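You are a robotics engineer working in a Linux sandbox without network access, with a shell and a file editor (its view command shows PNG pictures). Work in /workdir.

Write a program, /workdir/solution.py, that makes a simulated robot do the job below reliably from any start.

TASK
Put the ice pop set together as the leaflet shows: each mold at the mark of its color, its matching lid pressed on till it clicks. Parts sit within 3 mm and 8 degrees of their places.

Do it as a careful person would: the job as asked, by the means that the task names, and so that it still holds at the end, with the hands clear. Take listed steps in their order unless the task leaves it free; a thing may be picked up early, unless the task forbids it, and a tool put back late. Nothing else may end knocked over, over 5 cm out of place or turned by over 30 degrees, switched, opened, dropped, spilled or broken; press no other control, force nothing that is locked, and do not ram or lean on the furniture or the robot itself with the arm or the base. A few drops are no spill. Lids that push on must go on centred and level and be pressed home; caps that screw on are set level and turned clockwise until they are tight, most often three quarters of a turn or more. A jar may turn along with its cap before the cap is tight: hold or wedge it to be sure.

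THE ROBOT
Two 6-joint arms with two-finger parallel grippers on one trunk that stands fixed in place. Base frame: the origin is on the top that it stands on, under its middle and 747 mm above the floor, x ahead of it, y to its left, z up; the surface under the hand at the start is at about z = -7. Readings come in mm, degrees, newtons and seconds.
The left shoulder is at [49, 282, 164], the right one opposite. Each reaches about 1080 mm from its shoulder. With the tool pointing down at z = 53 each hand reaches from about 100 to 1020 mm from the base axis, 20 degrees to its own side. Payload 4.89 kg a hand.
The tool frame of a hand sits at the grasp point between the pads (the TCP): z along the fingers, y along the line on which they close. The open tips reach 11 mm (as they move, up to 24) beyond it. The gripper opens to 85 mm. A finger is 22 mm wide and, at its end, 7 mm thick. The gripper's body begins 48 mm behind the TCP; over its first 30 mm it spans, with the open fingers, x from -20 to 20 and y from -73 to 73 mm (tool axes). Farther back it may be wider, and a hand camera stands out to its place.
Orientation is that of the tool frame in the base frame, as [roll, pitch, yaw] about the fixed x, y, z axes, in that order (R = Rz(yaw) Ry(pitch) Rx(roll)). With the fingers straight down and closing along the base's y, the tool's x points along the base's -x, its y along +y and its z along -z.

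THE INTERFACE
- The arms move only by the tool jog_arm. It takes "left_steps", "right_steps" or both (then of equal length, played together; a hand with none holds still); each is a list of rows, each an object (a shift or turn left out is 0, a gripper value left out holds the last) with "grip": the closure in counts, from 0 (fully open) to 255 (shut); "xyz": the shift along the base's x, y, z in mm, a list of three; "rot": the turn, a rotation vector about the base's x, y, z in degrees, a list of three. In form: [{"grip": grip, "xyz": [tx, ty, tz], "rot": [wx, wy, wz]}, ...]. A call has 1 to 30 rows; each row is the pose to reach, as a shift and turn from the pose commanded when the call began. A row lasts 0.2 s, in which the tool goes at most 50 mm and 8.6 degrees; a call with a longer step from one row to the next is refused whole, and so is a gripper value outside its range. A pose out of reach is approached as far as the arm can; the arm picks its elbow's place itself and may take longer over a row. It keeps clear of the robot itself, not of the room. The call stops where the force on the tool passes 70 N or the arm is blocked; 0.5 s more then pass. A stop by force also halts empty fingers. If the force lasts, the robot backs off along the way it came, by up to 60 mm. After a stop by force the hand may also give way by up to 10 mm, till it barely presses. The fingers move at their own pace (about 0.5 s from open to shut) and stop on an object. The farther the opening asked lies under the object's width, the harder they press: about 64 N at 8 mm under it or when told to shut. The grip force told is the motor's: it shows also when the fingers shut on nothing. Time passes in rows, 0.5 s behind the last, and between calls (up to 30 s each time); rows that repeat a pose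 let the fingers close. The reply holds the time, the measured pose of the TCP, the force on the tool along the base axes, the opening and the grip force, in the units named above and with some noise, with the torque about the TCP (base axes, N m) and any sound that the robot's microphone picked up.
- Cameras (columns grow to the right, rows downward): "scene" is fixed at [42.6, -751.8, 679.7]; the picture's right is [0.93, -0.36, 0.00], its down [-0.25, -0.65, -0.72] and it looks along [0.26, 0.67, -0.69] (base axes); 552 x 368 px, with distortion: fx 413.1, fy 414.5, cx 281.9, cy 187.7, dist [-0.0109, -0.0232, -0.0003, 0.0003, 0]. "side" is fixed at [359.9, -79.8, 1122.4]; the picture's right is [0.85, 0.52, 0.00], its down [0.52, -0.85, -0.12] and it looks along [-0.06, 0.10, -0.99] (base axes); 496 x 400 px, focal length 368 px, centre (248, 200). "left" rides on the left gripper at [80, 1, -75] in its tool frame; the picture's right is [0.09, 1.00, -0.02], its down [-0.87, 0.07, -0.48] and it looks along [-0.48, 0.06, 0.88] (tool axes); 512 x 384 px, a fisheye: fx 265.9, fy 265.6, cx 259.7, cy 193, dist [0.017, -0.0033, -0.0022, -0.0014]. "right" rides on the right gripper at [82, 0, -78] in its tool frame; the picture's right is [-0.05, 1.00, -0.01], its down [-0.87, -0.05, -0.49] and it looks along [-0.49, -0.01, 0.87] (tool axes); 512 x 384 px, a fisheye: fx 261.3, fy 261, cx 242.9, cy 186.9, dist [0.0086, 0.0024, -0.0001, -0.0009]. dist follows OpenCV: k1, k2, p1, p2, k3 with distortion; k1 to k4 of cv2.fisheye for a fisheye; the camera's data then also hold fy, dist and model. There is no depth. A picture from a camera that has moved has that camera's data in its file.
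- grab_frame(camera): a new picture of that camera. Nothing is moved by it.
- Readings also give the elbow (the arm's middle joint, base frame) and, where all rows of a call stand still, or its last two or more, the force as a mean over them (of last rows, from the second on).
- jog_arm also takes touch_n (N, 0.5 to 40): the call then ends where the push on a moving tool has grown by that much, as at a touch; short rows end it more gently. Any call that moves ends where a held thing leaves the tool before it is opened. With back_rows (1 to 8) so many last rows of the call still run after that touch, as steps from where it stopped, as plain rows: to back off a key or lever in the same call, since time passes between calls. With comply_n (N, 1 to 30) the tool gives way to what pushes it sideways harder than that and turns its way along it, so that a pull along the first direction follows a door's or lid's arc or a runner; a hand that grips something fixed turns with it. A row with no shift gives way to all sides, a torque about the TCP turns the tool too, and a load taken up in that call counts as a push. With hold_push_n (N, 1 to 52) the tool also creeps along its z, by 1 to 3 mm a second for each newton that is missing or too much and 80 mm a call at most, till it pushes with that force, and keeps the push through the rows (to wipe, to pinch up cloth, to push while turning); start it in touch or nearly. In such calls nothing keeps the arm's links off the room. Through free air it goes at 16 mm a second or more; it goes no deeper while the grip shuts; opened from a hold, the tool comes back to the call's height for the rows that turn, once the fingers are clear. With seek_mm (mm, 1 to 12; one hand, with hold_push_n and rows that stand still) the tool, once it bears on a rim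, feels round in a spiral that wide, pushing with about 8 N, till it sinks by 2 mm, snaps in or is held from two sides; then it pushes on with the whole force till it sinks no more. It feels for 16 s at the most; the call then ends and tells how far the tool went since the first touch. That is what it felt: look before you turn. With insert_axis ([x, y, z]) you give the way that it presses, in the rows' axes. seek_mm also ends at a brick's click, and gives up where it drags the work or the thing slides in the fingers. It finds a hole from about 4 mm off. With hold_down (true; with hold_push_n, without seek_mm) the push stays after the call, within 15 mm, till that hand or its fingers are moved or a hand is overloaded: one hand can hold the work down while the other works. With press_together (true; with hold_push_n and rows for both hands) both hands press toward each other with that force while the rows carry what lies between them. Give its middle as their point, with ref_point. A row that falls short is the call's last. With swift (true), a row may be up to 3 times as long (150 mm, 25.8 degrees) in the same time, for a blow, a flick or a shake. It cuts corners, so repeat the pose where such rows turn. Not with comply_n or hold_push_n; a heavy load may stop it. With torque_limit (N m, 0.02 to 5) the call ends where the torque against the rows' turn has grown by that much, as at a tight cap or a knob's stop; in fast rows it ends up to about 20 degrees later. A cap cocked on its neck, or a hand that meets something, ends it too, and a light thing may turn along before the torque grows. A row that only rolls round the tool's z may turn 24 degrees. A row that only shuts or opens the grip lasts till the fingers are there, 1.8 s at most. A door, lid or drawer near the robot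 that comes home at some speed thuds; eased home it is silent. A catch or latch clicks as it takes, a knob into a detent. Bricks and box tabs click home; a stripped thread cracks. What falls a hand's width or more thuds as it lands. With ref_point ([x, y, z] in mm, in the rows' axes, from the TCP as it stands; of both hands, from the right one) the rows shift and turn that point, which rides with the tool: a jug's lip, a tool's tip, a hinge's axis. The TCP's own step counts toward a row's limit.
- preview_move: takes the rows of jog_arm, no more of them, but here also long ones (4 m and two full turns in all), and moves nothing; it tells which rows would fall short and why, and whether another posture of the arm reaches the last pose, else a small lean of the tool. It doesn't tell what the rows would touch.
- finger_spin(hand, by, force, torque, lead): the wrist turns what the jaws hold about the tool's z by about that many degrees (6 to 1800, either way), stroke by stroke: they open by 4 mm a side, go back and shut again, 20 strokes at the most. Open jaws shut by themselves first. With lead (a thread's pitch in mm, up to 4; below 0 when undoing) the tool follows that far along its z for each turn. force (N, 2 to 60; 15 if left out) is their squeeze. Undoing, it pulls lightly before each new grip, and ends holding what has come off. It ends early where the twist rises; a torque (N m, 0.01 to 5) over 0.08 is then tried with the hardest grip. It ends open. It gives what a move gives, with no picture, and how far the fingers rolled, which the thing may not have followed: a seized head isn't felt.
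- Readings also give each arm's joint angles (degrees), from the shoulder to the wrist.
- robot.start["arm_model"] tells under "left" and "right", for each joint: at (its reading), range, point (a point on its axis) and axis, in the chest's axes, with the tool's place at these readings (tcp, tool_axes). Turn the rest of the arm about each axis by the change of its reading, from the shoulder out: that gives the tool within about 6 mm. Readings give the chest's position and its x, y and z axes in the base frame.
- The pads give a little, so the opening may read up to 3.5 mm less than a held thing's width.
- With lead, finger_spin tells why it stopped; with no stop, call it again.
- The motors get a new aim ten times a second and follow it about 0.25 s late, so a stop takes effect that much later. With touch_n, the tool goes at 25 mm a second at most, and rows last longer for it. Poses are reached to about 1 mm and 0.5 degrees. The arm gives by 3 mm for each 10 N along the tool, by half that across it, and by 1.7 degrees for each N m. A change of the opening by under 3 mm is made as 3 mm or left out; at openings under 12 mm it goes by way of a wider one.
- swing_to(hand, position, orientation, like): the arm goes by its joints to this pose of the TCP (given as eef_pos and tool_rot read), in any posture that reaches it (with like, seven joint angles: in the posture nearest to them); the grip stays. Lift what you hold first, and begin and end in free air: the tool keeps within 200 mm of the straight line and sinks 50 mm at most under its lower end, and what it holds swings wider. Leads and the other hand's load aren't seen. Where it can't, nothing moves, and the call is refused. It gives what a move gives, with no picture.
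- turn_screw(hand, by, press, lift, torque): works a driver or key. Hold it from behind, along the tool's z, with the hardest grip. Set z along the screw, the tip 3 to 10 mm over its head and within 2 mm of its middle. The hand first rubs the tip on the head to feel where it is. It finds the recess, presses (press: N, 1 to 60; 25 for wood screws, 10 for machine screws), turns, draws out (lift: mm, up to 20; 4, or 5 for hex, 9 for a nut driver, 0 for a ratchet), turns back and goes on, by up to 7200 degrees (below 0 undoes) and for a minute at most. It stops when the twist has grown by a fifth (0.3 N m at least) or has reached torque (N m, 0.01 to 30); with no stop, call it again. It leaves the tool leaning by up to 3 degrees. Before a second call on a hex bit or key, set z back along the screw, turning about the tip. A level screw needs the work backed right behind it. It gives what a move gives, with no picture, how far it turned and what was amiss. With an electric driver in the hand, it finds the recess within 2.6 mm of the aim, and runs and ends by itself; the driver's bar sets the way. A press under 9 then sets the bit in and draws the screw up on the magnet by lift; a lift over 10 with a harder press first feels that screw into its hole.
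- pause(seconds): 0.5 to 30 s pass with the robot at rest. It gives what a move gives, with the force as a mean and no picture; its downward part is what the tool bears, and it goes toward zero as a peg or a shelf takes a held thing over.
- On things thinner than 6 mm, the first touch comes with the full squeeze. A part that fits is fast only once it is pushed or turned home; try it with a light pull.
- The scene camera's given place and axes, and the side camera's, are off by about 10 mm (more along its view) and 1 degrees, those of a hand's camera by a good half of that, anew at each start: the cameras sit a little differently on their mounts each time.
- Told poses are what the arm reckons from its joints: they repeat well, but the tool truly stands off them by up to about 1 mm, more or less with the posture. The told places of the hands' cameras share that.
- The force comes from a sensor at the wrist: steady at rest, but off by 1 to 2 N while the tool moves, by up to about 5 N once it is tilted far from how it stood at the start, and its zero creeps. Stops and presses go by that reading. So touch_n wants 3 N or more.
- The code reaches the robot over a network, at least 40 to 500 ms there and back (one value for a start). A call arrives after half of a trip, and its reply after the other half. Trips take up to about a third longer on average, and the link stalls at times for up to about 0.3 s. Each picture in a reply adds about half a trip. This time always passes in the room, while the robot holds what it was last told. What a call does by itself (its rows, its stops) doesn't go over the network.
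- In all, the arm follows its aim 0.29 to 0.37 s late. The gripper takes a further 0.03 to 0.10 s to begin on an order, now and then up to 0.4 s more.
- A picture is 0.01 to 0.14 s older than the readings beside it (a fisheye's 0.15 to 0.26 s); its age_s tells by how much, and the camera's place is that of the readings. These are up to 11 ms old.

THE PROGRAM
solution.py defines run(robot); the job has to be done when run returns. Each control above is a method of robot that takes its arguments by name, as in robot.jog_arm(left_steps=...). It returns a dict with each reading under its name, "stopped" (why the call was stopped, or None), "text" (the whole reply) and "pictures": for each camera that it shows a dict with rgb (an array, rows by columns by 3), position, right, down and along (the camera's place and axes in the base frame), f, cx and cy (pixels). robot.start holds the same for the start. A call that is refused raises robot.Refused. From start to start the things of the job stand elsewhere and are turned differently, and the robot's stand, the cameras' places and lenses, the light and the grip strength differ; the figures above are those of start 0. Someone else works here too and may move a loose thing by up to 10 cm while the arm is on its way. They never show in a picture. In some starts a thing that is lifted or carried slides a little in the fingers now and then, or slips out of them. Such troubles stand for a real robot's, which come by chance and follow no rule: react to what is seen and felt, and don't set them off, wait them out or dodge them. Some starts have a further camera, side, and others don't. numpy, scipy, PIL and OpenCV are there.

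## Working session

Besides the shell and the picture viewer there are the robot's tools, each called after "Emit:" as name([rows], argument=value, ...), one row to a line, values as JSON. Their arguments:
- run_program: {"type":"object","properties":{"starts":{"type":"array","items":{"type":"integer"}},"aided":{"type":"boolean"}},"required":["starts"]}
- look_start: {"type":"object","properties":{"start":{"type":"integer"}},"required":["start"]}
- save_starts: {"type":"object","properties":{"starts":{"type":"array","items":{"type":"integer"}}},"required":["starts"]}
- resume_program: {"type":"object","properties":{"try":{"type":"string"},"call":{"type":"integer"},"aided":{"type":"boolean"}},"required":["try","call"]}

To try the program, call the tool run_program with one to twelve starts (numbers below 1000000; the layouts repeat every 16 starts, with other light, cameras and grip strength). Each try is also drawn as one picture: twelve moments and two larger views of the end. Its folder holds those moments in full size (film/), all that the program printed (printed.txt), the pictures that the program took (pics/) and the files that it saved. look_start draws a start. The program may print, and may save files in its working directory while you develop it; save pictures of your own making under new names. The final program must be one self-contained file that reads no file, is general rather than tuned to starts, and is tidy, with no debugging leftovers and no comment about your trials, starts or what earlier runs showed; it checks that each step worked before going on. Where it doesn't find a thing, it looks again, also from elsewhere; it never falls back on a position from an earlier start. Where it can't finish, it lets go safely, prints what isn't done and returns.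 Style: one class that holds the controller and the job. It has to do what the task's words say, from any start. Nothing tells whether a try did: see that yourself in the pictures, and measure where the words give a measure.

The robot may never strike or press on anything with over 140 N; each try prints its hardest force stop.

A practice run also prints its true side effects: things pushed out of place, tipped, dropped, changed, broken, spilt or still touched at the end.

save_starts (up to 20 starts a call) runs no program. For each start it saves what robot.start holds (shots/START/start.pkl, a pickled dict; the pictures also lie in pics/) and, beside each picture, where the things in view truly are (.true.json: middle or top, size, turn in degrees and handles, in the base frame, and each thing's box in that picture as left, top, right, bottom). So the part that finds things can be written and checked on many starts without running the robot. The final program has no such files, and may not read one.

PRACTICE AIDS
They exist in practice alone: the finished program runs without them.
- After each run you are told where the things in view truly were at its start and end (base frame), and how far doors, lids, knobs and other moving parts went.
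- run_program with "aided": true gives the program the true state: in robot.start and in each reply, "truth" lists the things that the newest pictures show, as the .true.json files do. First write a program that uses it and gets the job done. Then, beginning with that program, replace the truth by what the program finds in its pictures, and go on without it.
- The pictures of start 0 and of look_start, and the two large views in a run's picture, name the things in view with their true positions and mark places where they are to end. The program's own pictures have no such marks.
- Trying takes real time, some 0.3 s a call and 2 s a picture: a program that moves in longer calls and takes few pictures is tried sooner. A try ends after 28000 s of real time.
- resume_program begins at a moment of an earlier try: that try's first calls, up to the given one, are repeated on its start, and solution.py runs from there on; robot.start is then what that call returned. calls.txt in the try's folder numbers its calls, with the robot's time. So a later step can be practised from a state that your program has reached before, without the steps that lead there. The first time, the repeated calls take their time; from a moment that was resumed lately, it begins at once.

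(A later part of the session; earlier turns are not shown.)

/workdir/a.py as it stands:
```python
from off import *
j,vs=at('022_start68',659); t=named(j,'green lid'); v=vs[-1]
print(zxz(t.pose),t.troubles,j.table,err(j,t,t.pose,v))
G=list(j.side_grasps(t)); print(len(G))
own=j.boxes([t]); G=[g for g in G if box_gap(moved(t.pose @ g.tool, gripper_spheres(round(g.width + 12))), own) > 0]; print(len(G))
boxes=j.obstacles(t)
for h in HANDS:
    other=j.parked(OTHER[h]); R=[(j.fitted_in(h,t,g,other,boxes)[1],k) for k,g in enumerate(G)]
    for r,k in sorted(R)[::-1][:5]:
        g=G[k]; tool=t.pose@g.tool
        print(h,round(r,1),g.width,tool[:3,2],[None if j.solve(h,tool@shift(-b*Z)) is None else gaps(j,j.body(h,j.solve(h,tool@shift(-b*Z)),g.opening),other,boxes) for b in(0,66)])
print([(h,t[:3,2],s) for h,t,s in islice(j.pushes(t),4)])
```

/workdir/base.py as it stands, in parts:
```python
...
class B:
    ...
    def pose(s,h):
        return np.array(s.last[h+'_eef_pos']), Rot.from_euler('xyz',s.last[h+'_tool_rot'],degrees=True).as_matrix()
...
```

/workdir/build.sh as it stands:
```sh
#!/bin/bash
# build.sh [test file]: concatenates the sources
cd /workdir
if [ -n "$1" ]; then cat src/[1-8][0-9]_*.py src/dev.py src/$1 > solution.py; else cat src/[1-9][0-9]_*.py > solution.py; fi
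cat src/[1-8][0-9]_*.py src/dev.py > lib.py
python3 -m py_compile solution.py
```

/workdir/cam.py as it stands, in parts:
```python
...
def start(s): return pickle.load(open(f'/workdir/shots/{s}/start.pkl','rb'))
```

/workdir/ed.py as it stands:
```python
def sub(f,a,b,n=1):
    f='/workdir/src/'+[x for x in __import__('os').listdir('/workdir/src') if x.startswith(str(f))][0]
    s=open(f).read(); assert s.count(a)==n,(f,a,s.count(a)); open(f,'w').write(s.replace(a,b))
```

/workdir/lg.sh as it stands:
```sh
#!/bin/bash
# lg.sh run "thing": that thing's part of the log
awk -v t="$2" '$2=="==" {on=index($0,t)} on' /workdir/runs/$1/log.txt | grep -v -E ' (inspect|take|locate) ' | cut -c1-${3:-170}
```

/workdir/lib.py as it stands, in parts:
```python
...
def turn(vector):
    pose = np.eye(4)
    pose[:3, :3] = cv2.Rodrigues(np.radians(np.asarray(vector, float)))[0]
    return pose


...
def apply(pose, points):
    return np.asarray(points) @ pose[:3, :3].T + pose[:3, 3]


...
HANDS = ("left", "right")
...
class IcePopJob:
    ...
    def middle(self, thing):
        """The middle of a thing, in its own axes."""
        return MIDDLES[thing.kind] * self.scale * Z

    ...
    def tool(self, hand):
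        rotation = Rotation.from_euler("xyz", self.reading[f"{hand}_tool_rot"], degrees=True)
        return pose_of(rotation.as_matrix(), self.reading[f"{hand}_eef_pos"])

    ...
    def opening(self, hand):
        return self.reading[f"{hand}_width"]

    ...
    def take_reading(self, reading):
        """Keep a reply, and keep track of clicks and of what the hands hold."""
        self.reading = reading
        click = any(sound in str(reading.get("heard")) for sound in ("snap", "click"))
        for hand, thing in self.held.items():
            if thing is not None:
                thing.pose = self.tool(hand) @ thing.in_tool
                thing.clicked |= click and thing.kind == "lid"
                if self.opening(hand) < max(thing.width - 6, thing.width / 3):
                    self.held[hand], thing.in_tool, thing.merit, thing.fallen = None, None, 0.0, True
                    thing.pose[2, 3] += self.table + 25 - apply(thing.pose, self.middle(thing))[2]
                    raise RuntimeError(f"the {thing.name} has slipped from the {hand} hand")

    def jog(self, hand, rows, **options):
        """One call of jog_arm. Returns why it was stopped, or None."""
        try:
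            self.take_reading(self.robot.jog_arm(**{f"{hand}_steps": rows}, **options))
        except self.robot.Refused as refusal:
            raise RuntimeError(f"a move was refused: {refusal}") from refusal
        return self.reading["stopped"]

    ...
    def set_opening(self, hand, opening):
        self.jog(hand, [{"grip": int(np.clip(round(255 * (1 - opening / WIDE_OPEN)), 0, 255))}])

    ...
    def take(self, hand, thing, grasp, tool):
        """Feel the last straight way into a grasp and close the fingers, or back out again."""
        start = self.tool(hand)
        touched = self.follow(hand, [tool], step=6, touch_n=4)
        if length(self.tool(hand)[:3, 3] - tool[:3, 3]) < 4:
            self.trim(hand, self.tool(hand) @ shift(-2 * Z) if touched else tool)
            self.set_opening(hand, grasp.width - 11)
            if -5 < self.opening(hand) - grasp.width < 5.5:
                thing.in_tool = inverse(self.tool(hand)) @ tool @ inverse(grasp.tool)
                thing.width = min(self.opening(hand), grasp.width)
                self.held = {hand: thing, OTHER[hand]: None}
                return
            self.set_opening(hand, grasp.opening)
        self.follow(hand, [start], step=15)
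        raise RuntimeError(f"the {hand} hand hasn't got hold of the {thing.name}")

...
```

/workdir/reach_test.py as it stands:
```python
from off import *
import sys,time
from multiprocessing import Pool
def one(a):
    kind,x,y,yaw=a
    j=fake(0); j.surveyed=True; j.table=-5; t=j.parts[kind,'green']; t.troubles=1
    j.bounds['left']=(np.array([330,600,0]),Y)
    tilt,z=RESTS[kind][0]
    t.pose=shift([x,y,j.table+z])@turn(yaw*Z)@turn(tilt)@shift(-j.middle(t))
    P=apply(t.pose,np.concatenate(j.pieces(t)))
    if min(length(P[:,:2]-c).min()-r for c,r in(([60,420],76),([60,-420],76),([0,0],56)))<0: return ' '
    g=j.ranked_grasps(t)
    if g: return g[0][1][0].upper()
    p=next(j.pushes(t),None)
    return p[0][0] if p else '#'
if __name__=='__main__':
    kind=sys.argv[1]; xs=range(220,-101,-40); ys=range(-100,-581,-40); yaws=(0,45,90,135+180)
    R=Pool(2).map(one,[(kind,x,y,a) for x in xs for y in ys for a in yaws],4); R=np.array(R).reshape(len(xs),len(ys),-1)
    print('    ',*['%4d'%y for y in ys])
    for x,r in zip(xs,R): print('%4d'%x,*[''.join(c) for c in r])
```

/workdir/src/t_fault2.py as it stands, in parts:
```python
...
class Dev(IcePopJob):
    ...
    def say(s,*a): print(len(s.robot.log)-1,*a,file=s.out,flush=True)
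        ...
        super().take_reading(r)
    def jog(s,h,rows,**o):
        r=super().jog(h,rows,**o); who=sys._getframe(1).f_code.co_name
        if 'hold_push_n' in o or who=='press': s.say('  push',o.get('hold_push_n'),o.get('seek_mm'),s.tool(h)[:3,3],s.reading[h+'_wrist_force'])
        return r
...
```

View /workdir/v/a.png

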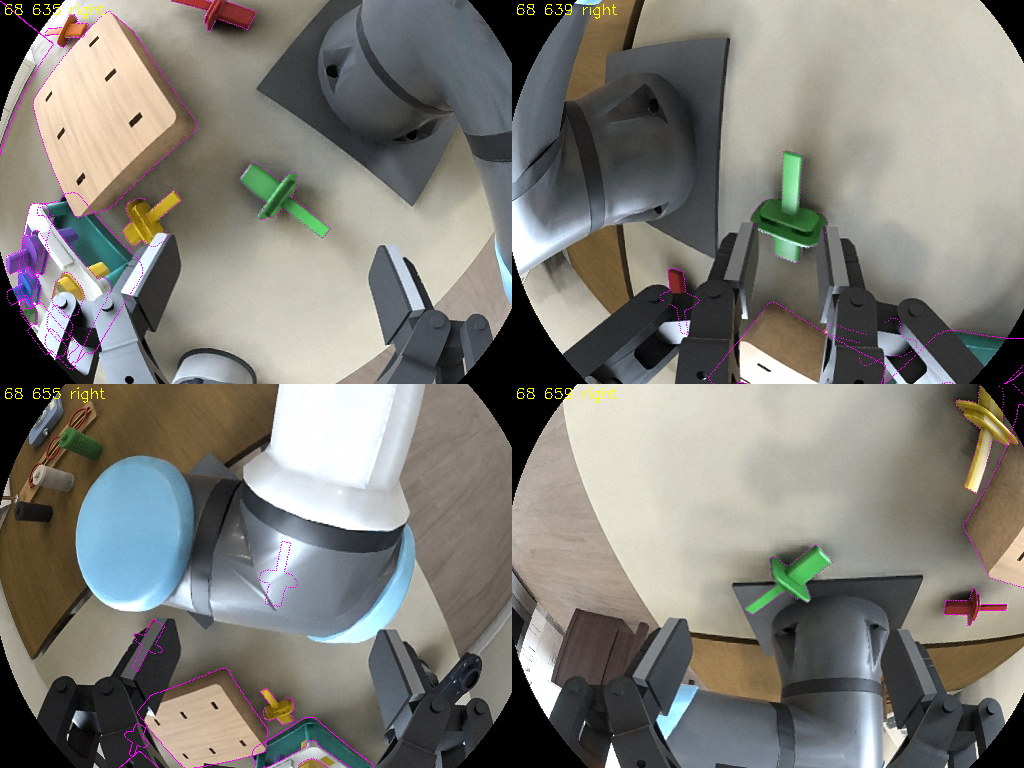

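```bash
cd /workdir && python3 - <<'EOF'
from ed import sub
sub(50,"else [0, 11, -11, 22, -22]","else range(-44, 45, 11)")
sub(50,"product((0 * X, 22 * X, -22 * X, 22 * Y, -22 * Y), HANDS, range(4))","product(leans, HANDS, range(4))")
sub(50,"""        for _, heading, way in sorted(strokes):""","""        leans = [0 * X] + [angle * axis for angle in (22, -22, 44, -44) for axis in (X, Y)]
        for _, heading, way in sorted(strokes):""")
EOF
./build.sh t_job.py; sed -i '$d' a.py; echo "print([(h,t[:3,2],s) for h,t,s in islice(j.pushes(t),4)])" >> a.py; python3 a.py; time python3 reach_test.py lid
```

```text
[-21.9, -330.2, 27.7, 123.0, 106.8] 1 -4.062263957273771 [ 16.45 147.21]
382
362
left -2.6 11.79614888617015 [ 0.26 -0.47 -0.85] [{'trunk': 22, 'other': 21, 'self2': 69, 'table': 33}, {'trunk': 4, 'other': 36, 'self2': 67}]
left -2.6 11.79614888617015 [ 0.26 -0.47 -0.85] [{'trunk': 22, 'other': 21, 'table': 33}, {'trunk': 4, 'other': 36}]
left -5.7 11.79614888617015 [ 0.41 -0.33 -0.85] [{'trunk': 4, 'other': 26, 'table': 35}, {'trunk': -7, 'other': 42}]
left -5.7 11.79614888617015 [ 0.41 -0.33 -0.85] [{'trunk': 4, 'other': 26, 'self2': 47, 'table': 35}, {'trunk': -7, 'other': 42, 'self2': 46}]
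left -6.8 11.79614888617015 [ 0.41 -0.33 -0.85] [{'trunk': 9, 'other': 22, 'table': 20}, {'trunk': -4, 'other': 44}]
right 10.7 3.4405434251329603 [ 0.48 -0.66 -0.57] [{'self1': 36, 'table': 32}, {'trunk': 52}]
right 10.7 3.4405434251329603 [ 0.48 -0.66 -0.57] [{'self1': 36, 'table': 32}, {'trunk': 52}]
right 10.0 3.4405434251329603 [ 0.48 -0.66 -0.57] [{'trunk': 69, 'self1': 35, 'table': 16}, {'trunk': 52}]
right 10.0 3.4405434251329603 [ 0.48 -0.66 -0.57] [{'trunk': 69, 'self1': 35, 'table': 16}, {'trunk': 52}]
right 9.8 3.4405434251329603 [ 0.39 -0.59 -0.71] [{'self1': 35, 'table': 37}, {}]
[('right', array([ 0.45, -0.53, -0.72]), array([45.96, 38.57,  0.  ])), ('right', array([ 0.45, -0.53, -0.72]), array([45.96, 38.57,  0.  ])), ('right', array([ 0.45, -0.53, -0.72]), array([45.96, 38.57,  0.  ])), ('right', array([ 0.45, -0.53, -0.72]), array([45.96, 38.57,  0.  ]))]
     -100 -140 -180 -220 -260 -300 -340 -380 -420 -460 -500 -540 -580
 220 RRRR RRRR RRRR RRRR RRRR RRRR RRRR RRRR RRRR RRRR RRRR RRRR RRRR
 180 RRRR RRRR RRRR RRRR RRRR RRRR RRRR RR R Rr R RR R RRRR RRRR RRRR
 140 RRRR RRRR RRRR RRRR RRRR RRRR RRr                 r rR RRRR RRRR
 100 RRRR RRRR RRRR RRRR RRRR RRRR                           RRR RRRR
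  60 RRRR RRRR RRRR RRRR RRRR RRRR                           #R# RRRR
  20  RRR RRRR RRRR RRRR RRRR RRRR                           RRR RRRR
 -20  RRR RRRR RRRR RRRR RRRR RRRR R RR                #RR  RRRR RRRR
 -60 RRRR RRRR RRRR RRRR RRRR RRRR RRRR RRRR LRRr RRRr RRRR RRRR RRRR
-100 RRRR RRRR RRRR RRRR RRRR RRRR RRRR RRRR RRRR RRRR RRRR RRRR RRRR
real	2m39.099s
user	5m12.591s
sys	0m0.275s
```

```bash
cd /workdir && python3 - <<'EOF'
from ed import sub
sub(50,"else range(-44, 45, 11)","else range(-33, 34, 11)")
EOF
./build.sh t_job.py; python3 a.py | grep -v '^left'; cat src/t_fault2.py | sed -n '55,80p'
```

```text
[-21.9, -330.2, 27.7, 123.0, 106.8] 1 -4.062263957273771 [ 16.45 147.21]
286
266
right 10.7 3.4405434251329603 [ 0.48 -0.66 -0.57] [{'self1': 36, 'table': 32}, {'trunk': 52}]
right 10.7 3.4405434251329603 [ 0.48 -0.66 -0.57] [{'self1': 36, 'table': 32}, {'trunk': 52}]
right 10.0 3.4405434251329603 [ 0.48 -0.66 -0.57] [{'trunk': 69, 'self1': 35, 'table': 16}, {'trunk': 52}]
right 10.0 3.4405434251329603 [ 0.48 -0.66 -0.57] [{'trunk': 69, 'self1': 35, 'table': 16}, {'trunk': 52}]
right 9.5 3.4405434251329603 [ 0.62 -0.51 -0.59] [{'self1': 35, 'table': 35}, {}]
[('right', array([ 0.45, -0.53, -0.72]), array([45.96, 38.57,  0.  ])), ('right', array([ 0.45, -0.53, -0.72]), array([45.96, 38.57,  0.  ])), ('right', array([ 0.45, -0.53, -0.72]), array([45.96, 38.57,  0.  ])), ('right', array([ 0.45, -0.53, -0.72]), array([45.96, 38.57,  0.  ]))]
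    def drop(s,h):
        s.robot.jog_arm(**{h+'_steps':[{'grip':int((85.3-s.opening(h)-10)*3)}]*3})
        s.robot.jog_arm(**{h+'_steps':[{'xyz':[0,0,20]}]}); s.set_opening(h,0)
    def arrive(s,h,poses,**o):
        if s.held[h] is not None and len(poses)>3 and s.once(.25,'carry',s.now.name):
            super().arrive(h,poses[:s.dice.integers(1,len(poses))],**o); s.drop(h)
            raise RuntimeError('still held')
        super().arrive(h,poses,**o)
    def sight_seat(s,h,seat):
        if s.once(.5,'drop',s.now.name):
            s.follow(h,[shift(s.dice.uniform([-30,-30,0],[30,30,20]))@s.tool(h)]); s.drop(h)
        s.done.add(('drop',s.now.name))
        return super().sight_seat(h,seat)
def run(robot):
    j=Fault(Spy(robot))
    if j.robot.truth: true_poses(j.robot.truth)
    try: j.run()
    except Exception: traceback.print_exc()
    j.say('cpu',time.process_time())
    pickle.dump(dict(views=j.views,state={k:x for k,x in vars(j).items() if k not in('robot',)}),open('survey.pkl','wb'))
```

Emit:
run_program(starts=[68], aided=true)

```text
start 68: the program ran to its end; ended at 1678 s after 895 calls; force stops 0; side effects: none; picture: runs/023_start68/film.png
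truly, at the start (base frame, mm): ice pop stand middle [235.0, 27.0, 31.0], turned 86.0 degrees; mold frame middle [453.0, 14.0, 15.0], turned -96.0 degrees; ice pop mold middle [528.0, 213.0, 10.0], turned -77.0 degrees; ice pop mold middle [366.0, 246.0, 10.0], turned 107.0 degrees; ice pop mold middle [339.0, 478.0, 10.0], turned -84.0 degrees; ice pop mold middle [431.0, 356.0, 10.0], turned -59.0 degrees; ice pop mold middle [257.0, 224.0, 10.0], turned 89.0 degrees; ice pop mold middle [256.0, 352.0, 10.0], turned -83.0 degrees; stick lid middle [256.0, -375.0, 14.0], turned -75.0 degrees; stick lid middle [484.0, -265.0, 14.0], turned -69.0 degrees; stick lid middle [173.0, -155.0, 14.0], turned 160.0 degrees; stick lid middle [73.0, -250.0, 14.0], turned 89.0 degrees; stick lid middle [406.0, -324.0, 14.0], turned -55.0 degrees; stick lid middle [306.0, -173.0, 52.0], turned 72.0 degrees; ice pop set leaflet middle [666.0, -6.0, 122.0], turned -100.0 degrees; drying block middle [293.0, -214.0, 24.0], turned -108.0 degrees
truly, at the end (base frame, mm): ice pop stand middle [237.0, 32.0, 31.0], turned 85.0 degrees; mold frame middle [237.0, 33.0, 74.0], turned 85.0 degrees; ice pop mold middle [263.0, -38.0, 49.0], turned 85.0 degrees; ice pop mold middle [268.0, 30.0, 49.0], turned 86.0 degrees; ice pop mold middle [274.0, 99.0, 49.0], turned 85.0 degrees; ice pop mold middle [201.0, -33.0, 49.0], turned 85.0 degrees; ice pop mold middle [206.0, 36.0, 49.0], turned 86.0 degrees; ice pop mold middle [212.0, 104.0, 49.0], turned 86.0 degrees; stick lid middle [263.0, -38.0, 85.0], turned -94.0 degrees; stick lid middle [268.0, 30.0, 85.0], turned -95.0 degrees; stick lid middle [274.0, 99.0, 85.0], turned -94.0 degrees; stick lid middle [201.0, -33.0, 85.0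], turned -94.0 degrees; stick lid middle [206.0, 36.0, 85.0], turned -93.0 degrees; stick lid middle [212.0, 104.0, 85.0], turned 86.0 degrees
green lid: the green lid has slipped from the right hand
The set is put together.
```

```bash
cd /workdir && ./lg.sh 023_start68 "green lid" | grep -v 'fit measure' | head -30;  ./lg.sh 023_start68 "frame" | head -30; grep -n -E '^(639|64[0-9]|65[0-2])\b' runs/023_start68/calls.txt | cut -c1-220; for r in runs/02[0-3]*; do echo $r $(grep -E 'width .* cost' $r/log.txt | awk '$7>13{printf "%s ",$7}'); done
```

```text
622 == green lid
631 pick green lid
635   fit pick green lid score 0.89 seen 0.85 moved 0.3 0.1 err 0.8 0.3
640   width 10.8 want 11.7 cost 20.6 75.7 [-0.7, -0.3, 2.0]
641 !! arrive right at [60.2, -25.0, 145.2, 99.8, 97.6, 57.2] other [-20.0, -21.1, 90.0, 68.8, 89.8, -20.1] goal [ 60.25 -24.9  145.05  99.76  97.61  57.32]
641 !! error in pick the green lid has slipped from the right hand
643 !! thud None [0.7, -0.8, -0.3] [0.8, 0.0, -2.0]
657 pick green lid
661   fit pick green lid score 1.00 seen 0.93 moved 0.4 0.2 err 11.6 95.1
666   width 4.0 want 3.4 cost 14.3 70.8 [1.0, -0.9, -1.1]
667 hand_over right  
674   fit hand_over green lid score 0.56 seen 1.00 moved 0.2 0.0 err 11.1 92.4
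680   width 12.0 want 11.7 cost 0.0 75.8 [0.4, -0.5, 2.6]
686 set_in left 
696   fit sight_seat white frame score 0.99 seen 0.64 moved 0.4 0.1 err 1.1 0.5
696   fit sight_seat white frame score 0.99 seen 1.00 moved 0.1 0.1 err 0.7 0.3
696   fit sight_seat white frame score 0.99 seen 1.00 moved 0.1 0.0 err 0.8 0.4
704   touch set_in {'step': 2, 'touch_n': 5} [-0.2 -0.3 10.1]
704 finish left
705 !! snap None [-1.1, 3.2, 15.3] [2.1, 0.5, -1.2]
705   push 15 None [198.8 -37.4 119.9] [-1.1, 3.2, 15.3]
706   push None None [198.8 -37.2 120. ] [0.2, -1.4, 5.2]
707   push None None [198.8 -36.9 120. ] [0.2, 0.2, 2.4]
107 == white frame
123 pick white frame
127   fit pick white frame score 1.00 seen 0.76 moved 0.4 0.1 err 0.7 0.3
132   width 33.6 want 33.8 cost 0.0 75.6 [-0.1, 0.4, -0.5]
133 set_in left 
141   fit measure_held white frame score 1.00 seen 0.84 moved 0.7 0.1 err 0.4 0.4
141   fit sight_seat white frame score 0.99 seen 0.87 moved 0.4 0.1 err 0.6 0.5
141   fit sight_seat white frame score 1.00 seen 0.84 moved 0.0 0.0 err 0.4 0.4
141   fit sight_seat teal stand score 0.91 seen 0.50 moved 1.5 0.1 err 1.9 0.1
149   touch set_in {'step': 2, 'touch_n': 5} [-0.1  0.1  7.2]
149 finish left
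155   fit finish white frame score 0.97 seen 0.90 moved 0.3 0.4 err 0.6 0.4
155   fit check_seated teal stand score 0.97 seen 0.38 moved 1.6 0.0 err 2.2 0.3
639:639 1165.8 s jog_arm
640:640 1166.9 s jog_arm
641:641 1168.9 s jog_arm
642:642 1171.2 s jog_arm
643:643 1172.6 s jog_arm
644:644 1173.7 s pause
645:645 1173.8 s grab_frame
646:646 1180.5 s jog_arm
647:647 1181.5 s jog_arm
648:648 1182.7 s pause
649:649 1182.8 s grab_frame
650:650 1191.8 s jog_arm
651:651 1192.8 s jog_arm
652:652 1193.9 s pause
runs/020_start34 14.5 13.2 17.4
runs/020_start38 17.4 14.8
runs/020_start42 13.4 18.9
runs/020_start43
runs/020_start45 13.5 14.8 14.8
runs/020_start49 14.3
runs/020_start51
runs/020_start62
runs/021_start38 17.4 14.8
runs/021_start45 14.8 13.9 17.7
runs/021_start47 14.8
runs/021_start54 17.4 14.8
runs/022_start64 15.8
runs/022_start66 14.2 13.2
runs/022_start68 20.6
runs/022_start69 14.0
runs/022_start71
runs/022_start72 21.5
runs/022_start73 14.0 14.8
runs/022_start76 13.7 14.2
runs/023_start68 20.6 14.3 14.6
```

```bash
cd /workdir && cat > solution.py <<'EOF'
def run(robot):
    print(robot.start['right_width'], robot.start['right_grasp_force'], robot.start['stopped'])
    robot.grab_frame(camera='right')
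EOF
```

```text
(no output)
```

Emit:
resume_program(try="023_start68", call=641, aided=true)

```text
start 68: the program ran to its end; ended at 1169 s after 1 calls; force stops 0; side effects: pop lid green is still touched; picture: runs/024_start68/film.png
truly, at the start (base frame, mm): ice pop stand middle [235.0, 27.0, 31.0], turned 86.0 degrees; mold frame middle [453.0, 14.0, 15.0], turned -96.0 degrees; ice pop mold middle [528.0, 213.0, 10.0], turned -77.0 degrees; ice pop mold middle [366.0, 246.0, 10.0], turned 107.0 degrees; ice pop mold middle [339.0, 478.0, 10.0], turned -84.0 degrees; ice pop mold middle [431.0, 356.0, 10.0], turned -59.0 degrees; ice pop mold middle [257.0, 224.0, 10.0], turned 89.0 degrees; ice pop mold middle [256.0, 352.0, 10.0], turned -83.0 degrees; stick lid middle [256.0, -375.0, 14.0], turned -75.0 degrees; stick lid middle [484.0, -265.0, 14.0], turned -69.0 degrees; stick lid middle [173.0, -155.0, 14.0], turned 160.0 degrees; stick lid middle [73.0, -250.0, 14.0], turned 89.0 degrees; stick lid middle [406.0, -324.0, 14.0], turned -55.0 degrees; stick lid middle [306.0, -173.0, 52.0], turned 72.0 degrees; ice pop set leaflet middle [666.0, -6.0, 122.0], turned -100.0 degrees; drying block middle [293.0, -214.0, 24.0], turned -108.0 degrees
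truly, at the end (base frame, mm): ice pop stand middle [235.0, 27.0, 31.0], turned 86.0 degrees; mold frame middle [235.0, 27.0, 74.0], turned 86.0 degrees; ice pop mold middle [262.0, -43.0, 49.0], turned 86.0 degrees; ice pop mold middle [266.0, 26.0, 49.0], turned 86.0 degrees; ice pop mold middle [272.0, 94.0, 49.0], turned 86.0 degrees; ice pop mold middle [199.0, -39.0, 49.0], turned 86.0 degrees; ice pop mold middle [204.0, 30.0, 49.0], turned 86.0 degrees; ice pop mold middle [208.0, 98.0, 49.0], turned 86.0 degrees; stick lid middle [256.0, -375.0, 14.0], turned -75.0 degrees; stick lid middle [484.0, -265.0, 14.0], turned -69.0 degrees; stick lid middle [173.0, -155.0, 14.0], turned 160.0 degrees; stick lid middle [77.0, -224.0, 83.0], turned 65.0 degrees; stick lid middle [204.0, 30.0, 85.0], turned -94.0 degrees; stick lid middle [208.0, 98.0, 85.0], turned 87.0 degrees; drying block middle [293.0, -214.0, 24.0], turned -108.0 degrees
3.6 70.3 None
```

```bash
cd /workdir && python3 - <<'EOF'
from ed import sub
sub(20,'''        for hand, thing in self.held.items():
            if thing is not None:
                thing.pose = self.tool(hand) @ thing.in_tool
                thing.clicked |= click and thing.kind == "lid"
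                if self.opening(hand) < max(thing.width - 6, thing.width / 3):
                    self.held[hand], thing.in_tool, thing.merit, thing.fallen = None, None, 0.0, True
                    thing.pose[2, 3] += self.table + 25 - apply(thing.pose, self.middle(thing))[2]
                    raise RuntimeError(f"the {thing.name} has slipped from the {hand} hand")
''','''        for hand, thing in self.held.items():
            if thing is not None:
                thing.clicked |= click and thing.kind == "lid"
                self.check_grip(hand, thing)

    def check_grip(self, hand, thing):
        """Fingers that have closed further hold a thing by its thin side now, or have lost it."""
        if self.opening(hand) < thing.width - 5:
            roll = np.degrees(np.arctan2(thing.in_tool[1, 1], thing.in_tool[1, 0])) % 180 - 90
            thing.in_tool, thing.width = thing.in_tool @ turn(roll * Z), self.opening(hand)
        thing.pose = self.tool(hand) @ thing.in_tool
        if self.opening(hand) < 1.2:
            self.held[hand], thing.in_tool, thing.merit, thing.fallen = None, None, 0.0, True
            thing.pose[2, 3] += self.table + 25 - apply(thing.pose, self.middle(thing))[2]
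            raise RuntimeError(f"the {thing.name} has slipped from the {hand} hand")
''')
sub(60,"self.set_opening(hand, grasp.width - 11)","self.set_opening(hand, 0)")
s=open('src/dev.py').read()
s=s.replace("    def jog(s,h,rows,**o):","""    def check_grip(s,h,t):
        if s.opening(h)<t.width-2: s.say('!! grip',t.name,t.width,s.opening(h))
        super().check_grip(h,t)
    def jog(s,h,rows,**o):""")
open('src/dev.py','w').write(s)
EOF
./build.sh t_job.py; python3 - <<'EOF'
from lib import *
for a in (0,20,70,90,110,180,200,-70):
    m=turn(30*Y)@turn(a*Z); r=np.degrees(np.arctan2(m[1,1],m[1,0]))%180-90; print(a,round(r),(m@turn(r*Z))[1,:3])
EOF
grep -h -E 'width .* cost' runs/0[12]*/log.txt | awk '$5<5{print $3,$5,$7,$8}' | sort -n | head -5; sed -n 48,56p src/t_fault2.py
```

```text
0 0 [0. 1. 0.]
20 -20 [0. 1. 0.]
70 -70 [0. 1. 0.]
90 -90 [0. 1. 0.]
110 70 [ 0. -1.  0.]
180 0 [ 0. -1.  0.]
200 -20 [ 0. -1.  0.]
-70 70 [-0.  1.  0.]
3.6 3.3 10.1 76.3
3.6 3.3 6.4 76.5
3.9 3.5 5.1 68.0
3.9 3.5 5.8 67.2
4.0 3.3 7.1 76.3
Dev.bring_home=home
class Fault(Dev):
    done=set(); dice=None
    def once(s,p,*k):
        if s.dice is None: s.dice=np.random.default_rng(int(s.scale*1e6))
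        if k in s.done or s.dice.random()>p: return False
        s.done.add(k); s.say('!! inject',*k); return True
    def drop(s,h):
        s.robot.jog_arm(**{h+'_steps':[{'grip':int((85.3-s.opening(h)-10)*3)}]*3})
```

Emit:
run_program(starts=[68,74,75,77,78,81], aided=true)

```text
start 68: the program ran to its end; ended at 1662 s after 860 calls; force stops 0; side effects: none; picture: runs/025_start68/film.png
truly, at the start (base frame, mm): ice pop stand middle [235.0, 27.0, 31.0], turned 86.0 degrees; mold frame middle [453.0, 14.0, 15.0], turned -96.0 degrees; ice pop mold middle [528.0, 213.0, 10.0], turned -77.0 degrees; ice pop mold middle [366.0, 246.0, 10.0], turned 107.0 degrees; ice pop mold middle [339.0, 478.0, 10.0], turned -84.0 degrees; ice pop mold middle [431.0, 356.0, 10.0], turned -59.0 degrees; ice pop mold middle [257.0, 224.0, 10.0], turned 89.0 degrees; ice pop mold middle [256.0, 352.0, 10.0], turned -83.0 degrees; stick lid middle [256.0, -375.0, 14.0], turned -75.0 degrees; stick lid middle [484.0, -265.0, 14.0], turned -69.0 degrees; stick lid middle [173.0, -155.0, 14.0], turned 160.0 degrees; stick lid middle [73.0, -250.0, 14.0], turned 89.0 degrees; stick lid middle [406.0, -324.0, 14.0], turned -55.0 degrees; stick lid middle [306.0, -173.0, 52.0], turned 72.0 degrees; ice pop set leaflet middle [666.0, -6.0, 122.0], turned -100.0 degrees; drying block middle [293.0, -214.0, 24.0], turned -108.0 degrees
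truly, at the end (base frame, mm): ice pop stand middle [236.0, 23.0, 31.0], turned 84.0 degrees; mold frame middle [236.0, 23.0, 74.0], turned -96.0 degrees; ice pop mold middle [212.0, 95.0, 49.0], turned 84.0 degrees; ice pop mold middle [205.0, 26.0, 49.0], turned 84.0 degrees; ice pop mold middle [198.0, -41.0, 49.0], turned 85.0 degrees; ice pop mold middle [274.0, 87.0, 49.0], turned 84.0 degrees; ice pop mold middle [267.0, 19.0, 49.0], turned 84.0 degrees; ice pop mold middle [260.0, -48.0, 49.0], turned 84.0 degrees; stick lid middle [212.0, 95.0, 85.0], turned -97.0 degrees; stick lid middle [205.0, 26.0, 85.0], turned -96.0 degrees; stick lid middle [198.0, -41.0, 85.0], turned -96.0 degrees; stick lid middle [274.0, 87.0, 85.0], turned -96.0 degrees; stick lid middle [267.0, 19.0, 85.0], turned -96.0 degrees; stick lid middle [260.0, -48.0, 85.0], turned 84.0 degrees
The set is put together.

start 74: the program ran to its end; ended at 1808 s after 858 calls; force stops 0; side effects: none; picture: runs/025_start74/film.png
truly, at the start (base frame, mm): ice pop stand middle [269.0, -60.0, 24.0], turned -102.0 degrees; mold frame middle [492.0, -84.0, 9.0], turned -100.0 degrees; ice pop mold middle [418.0, 242.0, 5.0], turned -102.0 degrees; ice pop mold middle [451.0, 350.0, 5.0], turned -101.0 degrees; ice pop mold middle [325.0, 365.0, 5.0], turned -59.0 degrees; ice pop mold middle [457.0, 161.0, 5.0], turned 91.0 degrees; ice pop mold middle [172.0, 195.0, 5.0], turned 70.0 degrees; ice pop mold middle [280.0, 204.0, 5.0], turned -85.0 degrees; stick lid middle [392.0, -510.0, 8.0], turned 44.0 degrees; stick lid middle [429.0, -281.0, 8.0], turned -5.0 degrees; stick lid middle [217.0, -230.0, 8.0], turned 71.0 degrees; stick lid middle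 [306.0, -326.0, 44.0], turned 83.0 degrees; stick lid middle [584.0, -336.0, 8.0], turned 136.0 degrees; stick lid middle [254.0, -412.0, 44.0], turned -73.0 degrees; ice pop set leaflet middle [689.0, -54.0, 123.0], turned -96.0 degrees; drying block middle [309.0, -367.0, 18.0], turned -86.0 degrees
truly, at the end (base frame, mm): ice pop stand middle [269.0, -58.0, 24.0], turned -102.0 degrees; mold frame middle [269.0, -58.0, 65.0], turned -102.0 degrees; ice pop mold middle [253.0, 13.0, 42.0], turned 78.0 degrees; ice pop mold middle [239.0, -51.0, 42.0], turned 78.0 degrees; ice pop mold middle [226.0, -116.0, 42.0], turned 79.0 degrees; ice pop mold middle [312.0, 1.0, 42.0], turned 78.0 degrees; ice pop mold middle [298.0, -63.0, 42.0], turned 78.0 degrees; ice pop mold middle [285.0, -127.0, 42.0], turned 79.0 degrees; stick lid middle [253.0, 13.0, 76.0], turned -102.0 degrees; stick lid middle [239.0, -51.0, 76.0], turned -102.0 degrees; stick lid middle [226.0, -116.0, 76.0], turned -102.0 degrees; stick lid middle [312.0, 1.0, 76.0], turned -101.0 degrees; stick lid middle [298.0, -63.0, 76.0], turned -101.0 degrees; stick lid middle [285.0, -127.0, 76.0], turned -101.0 degrees
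The set is put together.

start 75: the program ran to its end; ended at 1715 s after 921 calls; force stops 0; side effects: none; picture: runs/025_start75/film.png
truly, at the start (base frame, mm): ice pop stand middle [204.0, -20.0, 32.0], turned -134.0 degrees; mold frame middle [458.0, -41.0, 17.0], turned -90.0 degrees; ice pop mold middle [201.0, 195.0, 12.0], turned -136.0 degrees; ice pop mold middle [417.0, 299.0, 12.0], turned -57.0 degrees; ice pop mold middle [326.0, 463.0, 12.0], turned -126.0 degrees; ice pop mold middle [448.0, 453.0, 12.0], turned -94.0 degrees; ice pop mold middle [333.0, 183.0, 12.0], turned -67.0 degrees; ice pop mold middle [287.0, 331.0, 12.0], turned -122.0 degrees; stick lid middle [338.0, -424.0, 16.0], turned -45.0 degrees; stick lid middle [339.0, -232.0, 53.0], turned -101.0 degrees; stick lid middle [162.0, -207.0, 16.0], turned 169.0 degrees; stick lid middle [234.0, -431.0, 16.0], turned -152.0 degrees; stick lid middle [506.0, -295.0, 16.0], turned 141.0 degrees; stick lid middle [399.0, -243.0, 53.0], turned 78.0 degrees; ice pop set leaflet middle [688.0, -10.0, 122.0], turned -99.0 degrees; drying block middle [331.0, -274.0, 26.0], turned -101.0 degrees
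truly, at the end (base frame, mm): ice pop stand middle [202.0, -19.0, 32.0], turned -135.0 degrees; mold frame middle [202.0, -19.0, 75.0], turned -135.0 degrees; ice pop mold middle [229.0, 52.0, 50.0], turned 45.0 degrees; ice pop mold middle [180.0, 3.0, 50.0], turned 46.0 degrees; ice pop mold middle [133.0, -45.0, 50.0], turned 45.0 degrees; ice pop mold middle [272.0, 7.0, 50.0], turned 45.0 degrees; ice pop mold middle [225.0, -41.0, 50.0], turned 45.0 degrees; ice pop mold middle [176.0, -89.0, 50.0], turned 45.0 degrees; stick lid middle [229.0, 52.0, 86.0], turned -135.0 degrees; stick lid middle [180.0, 3.0, 86.0], turned 46.0 degrees; stick lid middle [133.0, -45.0, 86.0], turned -135.0 degrees; stick lid middle [272.0, 7.0, 86.0], turned -135.0 degrees; stick lid middle [225.0, -41.0, 86.0], turned -135.0 degrees; stick lid middle [176.0, -89.0, 86.0], turned -135.0 degrees
green mold: the left hand fell short: stopped in row 13 (left hand): the held thing left the tool; the commanded pose is now the measured one
green mold: the green mold has slipped from the left hand
yellow lid: the yellow lid has slid in the right hand
The set is put together.

start 77: the program ran to its end; ended at 1584 s after 858 calls; force stops 0; side effects: none; picture: runs/025_start77/film.png
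truly, at the start (base frame, mm): ice pop stand middle [233.0, -58.0, 33.0], turned -121.0 degrees; mold frame middle [478.0, -61.0, 17.0], turned -99.0 degrees; ice pop mold middle [302.0, 186.0, 12.0], turned 87.0 degrees; ice pop mold middle [489.0, 148.0, 12.0], turned -62.0 degrees; ice pop mold middle [203.0, 312.0, 12.0], turned -98.0 degrees; ice pop mold middle [487.0, 384.0, 12.0], turned -104.0 degrees; ice pop mold middle [523.0, 260.0, 12.0], turned 94.0 degrees; ice pop mold middle [334.0, 262.0, 12.0], turned -84.0 degrees; stick lid middle [353.0, -634.0, 16.0], turned 163.0 degrees; stick lid middle [418.0, -276.0, 16.0], turned 67.0 degrees; stick lid middle [303.0, -314.0, 56.0], turned 89.0 degrees; stick lid middle [233.0, -448.0, 56.0], turned -48.0 degrees; stick lid middle [552.0, -326.0, 16.0], turned 156.0 degrees; stick lid middle [239.0, -313.0, 56.0], turned 89.0 degrees; ice pop set leaflet middle [700.0, -54.0, 129.0], turned -94.0 degrees; drying block middle [302.0, -359.0, 26.0], turned -91.0 degrees
truly, at the end (base frame, mm): ice pop stand middle [228.0, -61.0, 33.0], turned -123.0 degrees; mold frame middle [228.0, -60.0, 79.0], turned 57.0 degrees; ice pop mold middle [216.0, -140.0, 53.0], turned 57.0 degrees; ice pop mold middle [256.0, -79.0, 53.0], turned 57.0 degrees; ice pop mold middle [297.0, -18.0, 53.0], turned 57.0 degrees; ice pop mold middle [162.0, -103.0, 53.0], turned 57.0 degrees; ice pop mold middle [201.0, -42.0, 53.0], turned 57.0 degrees; ice pop mold middle [240.0, 18.0, 53.0], turned 57.0 degrees; stick lid middle [216.0, -140.0, 91.0], turned -123.0 degrees; stick lid middle [256.0, -79.0, 91.0], turned 56.0 degrees; stick lid middle [297.0, -18.0, 91.0], turned 56.0 degrees; stick lid middle [162.0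, -103.0, 91.0], turned -124.0 degrees; stick lid middle [201.0, -42.0, 91.0], turned -123.0 degrees; stick lid middle [240.0, 18.0, 91.0], turned 57.0 degrees; drying block middle [303.0, -359.0, 26.0], turned -91.0 degrees
The set is put together.

start 78: the program ran to its end; ended at 1654 s after 853 calls; force stops 0; side effects: none; picture: runs/025_start78/film.png
truly, at the start (base frame, mm): ice pop stand middle [194.0, -8.0, 34.0], turned 53.0 degrees; mold frame middle [468.0, -64.0, 18.0], turned -89.0 degrees; ice pop mold middle [450.0, 253.0, 13.0], turned -72.0 degrees; ice pop mold middle [244.0, 375.0, 13.0], turned -86.0 degrees; ice pop mold middle [448.0, 121.0, 13.0], turned 94.0 degrees; ice pop mold middle [585.0, 326.0, 13.0], turned -73.0 degrees; ice pop mold middle [329.0, 196.0, 13.0], turned 67.0 degrees; ice pop mold middle [210.0, 266.0, 13.0], turned -107.0 degrees; stick lid middle [338.0, -550.0, 17.0], turned 22.0 degrees; stick lid middle [560.0, -386.0, 17.0], turned -168.0 degrees; stick lid middle [328.0, -273.0, 55.0], turned 82.0 degrees; stick lid middle [244.0, -390.0, 55.0], turned -147.0 degrees; stick lid middle [442.0, -488.0, 17.0], turned -28.0 degrees; stick lid middle [267.0, -264.0, 55.0], turned 82.0 degrees; drying block middle [322.0, -316.0, 27.0], turned -98.0 degrees; ice pop set leaflet middle [701.0, -98.0, 141.0], turned -95.0 degrees
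truly, at the end (base frame, mm): ice pop stand middle [199.0, -14.0, 34.0], turned 51.0 degrees; mold frame middle [198.0, -13.0, 77.0], turned -129.0 degrees; ice pop mold middle [216.0, 62.0, 52.0], turned 51.0 degrees; ice pop mold middle [174.0, 6.0, 52.0], turned 52.0 degrees; ice pop mold middle [131.0, -47.0, 52.0], turned 51.0 degrees; ice pop mold middle [266.0, 21.0, 52.0], turned 51.0 degrees; ice pop mold middle [223.0, -33.0, 52.0], turned 51.0 degrees; ice pop mold middle [179.0, -87.0, 52.0], turned 51.0 degrees; stick lid middle [216.0, 62.0, 89.0], turned -128.0 degrees; stick lid middle [174.0, 6.0, 89.0], turned -128.0 degrees; stick lid middle [131.0, -47.0, 89.0], turned -129.0 degrees; stick lid middle [266.0, 21.0, 89.0], turned -129.0 degrees; stick lid middle [223.0, -33.0, 89.0], turned -129.0 degrees; stick lid middle [179.0, -87.0, 89.0], turned -128.0 degrees; drying block middle [322.0, -316.0, 27.0], turned -98.0 degrees
The set is put together.

start 81: the program ran to its end; ended at 1583 s after 875 calls; force stops 0; side effects: none; picture: runs/025_start81/film.png
truly, at the start (base frame, mm): ice pop stand middle [230.0, -51.0, 29.0], turned 154.0 degrees; mold frame middle [491.0, -16.0, 14.0], turned -79.0 degrees; ice pop mold middle [405.0, 271.0, 9.0], turned -95.0 degrees; ice pop mold middle [191.0, 183.0, 9.0], turned 107.0 degrees; ice pop mold middle [164.0, 306.0, 9.0], turned -71.0 degrees; ice pop mold middle [415.0, 163.0, 9.0], turned 104.0 degrees; ice pop mold middle [304.0, 151.0, 9.0], turned 76.0 degrees; ice pop mold middle [354.0, 435.0, 9.0], turned 84.0 degrees; stick lid middle [463.0, -499.0, 13.0], turned -1.0 degrees; stick lid middle [456.0, -235.0, 51.0], turned -77.0 degrees; stick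 lid middle [235.0, -246.0, 13.0], turned 170.0 degrees; stick lid middle [333.0, -426.0, 13.0], turned -83.0 degrees; stick lid middle [527.0, -299.0, 13.0], turned -16.0 degrees; stick lid middle [396.0, -243.0, 51.0], turned 98.0 degrees; ice pop set leaflet middle [706.0, -73.0, 129.0], turned -91.0 degrees; drying block middle [402.0, -285.0, 23.0], turned -82.0 degrees
truly, at the end (base frame, mm): ice pop stand middle [230.0, -53.0, 29.0], turned 153.0 degrees; mold frame middle [231.0, -54.0, 72.0], turned -27.0 degrees; ice pop mold middle [157.0, -51.0, 48.0], turned 154.0 degrees; ice pop mold middle [217.0, -82.0, 48.0], turned -27.0 degrees; ice pop mold middle [278.0, -113.0, 48.0], turned 153.0 degrees; ice pop mold middle [184.0, 5.0, 48.0], turned -27.0 degrees; ice pop mold middle [246.0, -26.0, 48.0], turned -28.0 degrees; ice pop mold middle [305.0, -57.0, 48.0], turned -27.0 degrees; stick lid middle [157.0, -51.0, 83.0], turned -28.0 degrees; stick lid middle [217.0, -82.0, 83.0], turned 154.0 degrees; stick lid middle [278.0, -113.0, 83.0], turned -27.0 degrees; stick lid middle [184.0, 5.0, 83.0], turned -27.0 degrees; stick lid middle [246.0, -26.0, 83.0], turned 153.0 degrees; stick lid middle [305.0, -57.0, 83.0], turned -27.0 degrees
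white frame: the right hand hasn't got hold of the white frame
green lid: the green lid has slid in the right hand
The set is put together.
```

```bash
cd /workdir && grep -h '!! grip' runs/025_*/log.txt; ./lg.sh 025_start81 "frame" | head -14; ./lg.sh 025_start75 "green mold" | grep -v 'fit measure' | head -14 | cut -c1-150; ./lg.sh 025_start68 "green lid" | head -12;  ./lg.sh 025_start81 "green lid" | head -24
```

```text
107 == white frame
124 pick white frame
128   fit pick white frame score 1.00 seen 0.75 moved 0.2 0.0 err 0.7 0.2
130 !! error in pick the right hand hasn't got hold of the white frame
147 pick white frame
152   fit pick white frame score 1.00 seen 0.75 moved 0.2 0.0 err 0.8 0.1
157   width 33.3 want 33.5 cost 0.0 39.6 [-1.1, -0.6, 1.3]
158 set_in right 
165   fit measure_held white frame score 1.00 seen 0.84 moved 0.4 0.2 err 0.6 0.3
165   fit sight_seat white frame score 0.96 seen 0.88 moved 1.2 0.6 err 0.8 0.6
165   fit sight_seat white frame score 1.00 seen 0.84 moved 0.1 0.1 err 0.6 0.2
165   fit sight_seat teal stand score 0.98 seen 0.59 moved 2.2 0.3 err 2.7 0.5
173   touch set_in {'step': 2, 'touch_n': 5} [ 0.6 -0.2  8.7]
173 finish right
280 == green mold
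289 pick green mold
293   fit pick green mold score 0.98 seen 1.00 moved 0.2 0.1 err 0.6 0.8
298   width 44.0 want 44.2 cost 5.7 91.2 [0.0, -0.3, 0.1]
299 hand_over left  
301 !! thud stopped in row 13 (left hand): the held thing left the tool; the commanded pose is now the measured one [1.0, 1.8, -2.5] [-1.2, 1.0, -0.4]
301   touch arrive {} [-0.2  0.1 -0.2]
301 !! arrive left at [19.3, 8.9, 124.4, 145.5, 59.1, -67.5] other [-19.9, -21.0, 89.9, 68.7, 89.8, -19.9] goal [ 19.41   8.94 124.17 145.2   59.26 -6
301 !! error in hand_over the left hand fell short: stopped in row 13 (left hand): the held thing left the tool; the commanded pose is now the measure
301 hand_over left  
302 !! arrive left at [19.3, 8.9, 124.2, 145.1, 59.1, -68.0] other [-19.9, -21.0, 89.8, 68.7, 89.8, -19.9] goal [ 19.41   8.94 124.17 145.2   59.26 -6
302 !! error in hand_over the green mold has slipped from the left hand
319 pick green mold
324   fit pick green mold score 0.97 seen 1.00 moved 0.2 0.2 err 1.1 0.4
615 == green lid
624 pick green lid
628   fit pick green lid score 0.92 seen 0.83 moved 0.5 0.1 err 1.0 0.4
633   width 10.8 want 11.8 cost 20.6 75.7 [-0.2, -0.6, 2.6]
634 hand_over right  
641   fit measure_held green lid score 0.56 seen 1.00 moved 4.4 2.5 err 11.1 56.5
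641   fit measure_held green lid score 0.79 seen 0.95 moved 5.6 3.9 err 10.9 55.5
641   fit measure_held green lid score 0.46 seen 1.00 moved 4.8 1.8 err 19.6 59.4
641   fit measure_held green lid score 0.75 seen 0.96 moved 11.0 2.9 err 7.4 56.1
641   fit measure_held green lid score 0.80 seen 0.95 moved 5.9 3.6 err 13.6 55.7
641   fit measure_held green lid score 0.14 seen 1.00 moved 1.2 0.6 err 31.4 58.5
641   fit measure_held green lid score 0.09 seen 1.00 moved 1.2 0.4 err 42.3 58.7
647 == green lid
656 pick green lid
661   fit pick green lid score 1.00 seen 0.82 moved 0.1 0.1 err 0.4 0.3
666   width 11.5 want 11.6 cost 5.2 39.9 [-0.3, -0.6, 1.0]
667 hand_over right  
675   fit measure_held green lid score 0.05 seen 1.00 moved 1.2 0.5 err 16.8 32.4
675   fit measure_held green lid score 0.16 seen 1.00 moved 3.6 6.3 err 19.8 25.6
675   fit measure_held green lid score 0.15 seen 1.00 moved 4.8 0.3 err 3.9 31.7
675   fit measure_held green lid score 0.00 seen 1.00 moved 0.4 0.5 err 17.6 31.4
675   fit measure_held green lid score 0.17 seen 1.00 moved 1.4 2.3 err 20.3 29.7
675   fit measure_held green lid score 0.20 seen 0.96 moved 2.8 2.4 err 3.5 29.6
675   fit measure_held green lid score 0.08 seen 0.91 moved 2.2 2.4 err 15.5 34.3
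675   fit measure_held green lid score 0.13 seen 1.00 moved 3.2 7.0 err 18.6 27.3
675   fit measure_held green lid score 0.12 seen 1.00 moved 3.8 5.9 err 19.1 28.0
675   fit measure_held green lid score 0.16 seen 0.96 moved 2.0 2.8 err 11.7 17.1
675   fit measure_held green lid score 0.07 seen 1.00 moved 2.4 1.1 err 21.4 42.8
675   fit measure_held green lid score 0.87 seen 0.81 moved 5.1 5.9 err 2.1 1.2
675   fit hand_over green lid score 0.87 seen 0.82 moved 0.0 0.0 err 2.2 1.2
675 !! error in hand_over the green lid has slid in the right hand
675 hand_over right  
683   fit measure_held green lid score 0.94 seen 1.00 moved 2.1 1.2 err 1.5 1.9
683   fit hand_over green lid score 0.94 seen 1.00 moved 0.0 0.0 err 1.5 1.9
689   width 11.5 want 11.6 cost 0.0 39.4 [-1.3, 0.4, 3.4]
695   fit measure_held green lid score 0.78 seen 0.86 moved 0.8 0.8 err 0.9 1.2
```

Emit:
save_starts(starts=[1613,1629,1645,1661,1677,1693,1709,1725,1741,1757,1773,1789,1602,1618,1634,1650,1666,1614,1630,1646])

```text
shots/1613: start.pkl, pics/000_scene.true.json, pics/000_right.true.json, pics/000_left.true.json, pics/000_side.true.json
shots/1629: start.pkl, pics/000_scene.true.json, pics/000_right.true.json, pics/000_left.true.json, pics/000_side.true.json
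shots/1645: start.pkl, pics/000_scene.true.json, pics/000_right.true.json, pics/000_left.true.json, pics/000_side.true.json
shots/1661: start.pkl, pics/000_scene.true.json, pics/000_right.true.json, pics/000_left.true.json, pics/000_side.true.json
shots/1677: start.pkl, pics/000_scene.true.json, pics/000_right.true.json, pics/000_left.true.json, pics/000_side.true.json
shots/1693: start.pkl, pics/000_scene.true.json, pics/000_right.true.json, pics/000_left.true.json, pics/000_side.true.json
shots/1709: start.pkl, pics/000_scene.true.json, pics/000_right.true.json, pics/000_left.true.json, pics/000_side.true.json
shots/1725: start.pkl, pics/000_scene.true.json, pics/000_right.true.json, pics/000_left.true.json, pics/000_side.true.json
shots/1741: start.pkl, pics/000_scene.true.json, pics/000_right.true.json, pics/000_left.true.json, pics/000_side.true.json
shots/1757: start.pkl, pics/000_scene.true.json, pics/000_right.true.json, pics/000_left.true.json, pics/000_side.true.json
shots/1773: start.pkl, pics/000_scene.true.json, pics/000_right.true.json, pics/000_left.true.json, pics/000_side.true.json
shots/1789: start.pkl, pics/000_scene.true.json, pics/000_right.true.json, pics/000_left.true.json, pics/000_side.true.json
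shots/1602: start.pkl, pics/000_scene.true.json, pics/000_right.true.json, pics/000_left.true.json, pics/000_side.true.json
shots/1618: start.pkl, pics/000_scene.true.json, pics/000_right.true.json, pics/000_left.true.json, pics/000_side.true.json
shots/1634: start.pkl, pics/000_scene.true.json, pics/000_right.true.json, pics/000_left.true.json, pics/000_side.true.json
shots/1650: start.pkl, pics/000_scene.true.json, pics/000_right.true.json, pics/000_left.true.json, pics/000_side.true.json
shots/1666: start.pkl, pics/000_scene.true.json, pics/000_right.true.json, pics/000_left.true.json, pics/000_side.true.json
shots/1614: start.pkl, pics/000_scene.true.json, pics/000_right.true.json, pics/000_left.true.json, pics/000_side.true.json
shots/1630: start.pkl, pics/000_scene.true.json, pics/000_right.true.json, pics/000_left.true.json, pics/000_side.true.json
shots/1646: start.pkl, pics/000_scene.true.json, pics/000_right.true.json, pics/000_left.true.json, pics/000_side.true.json
```

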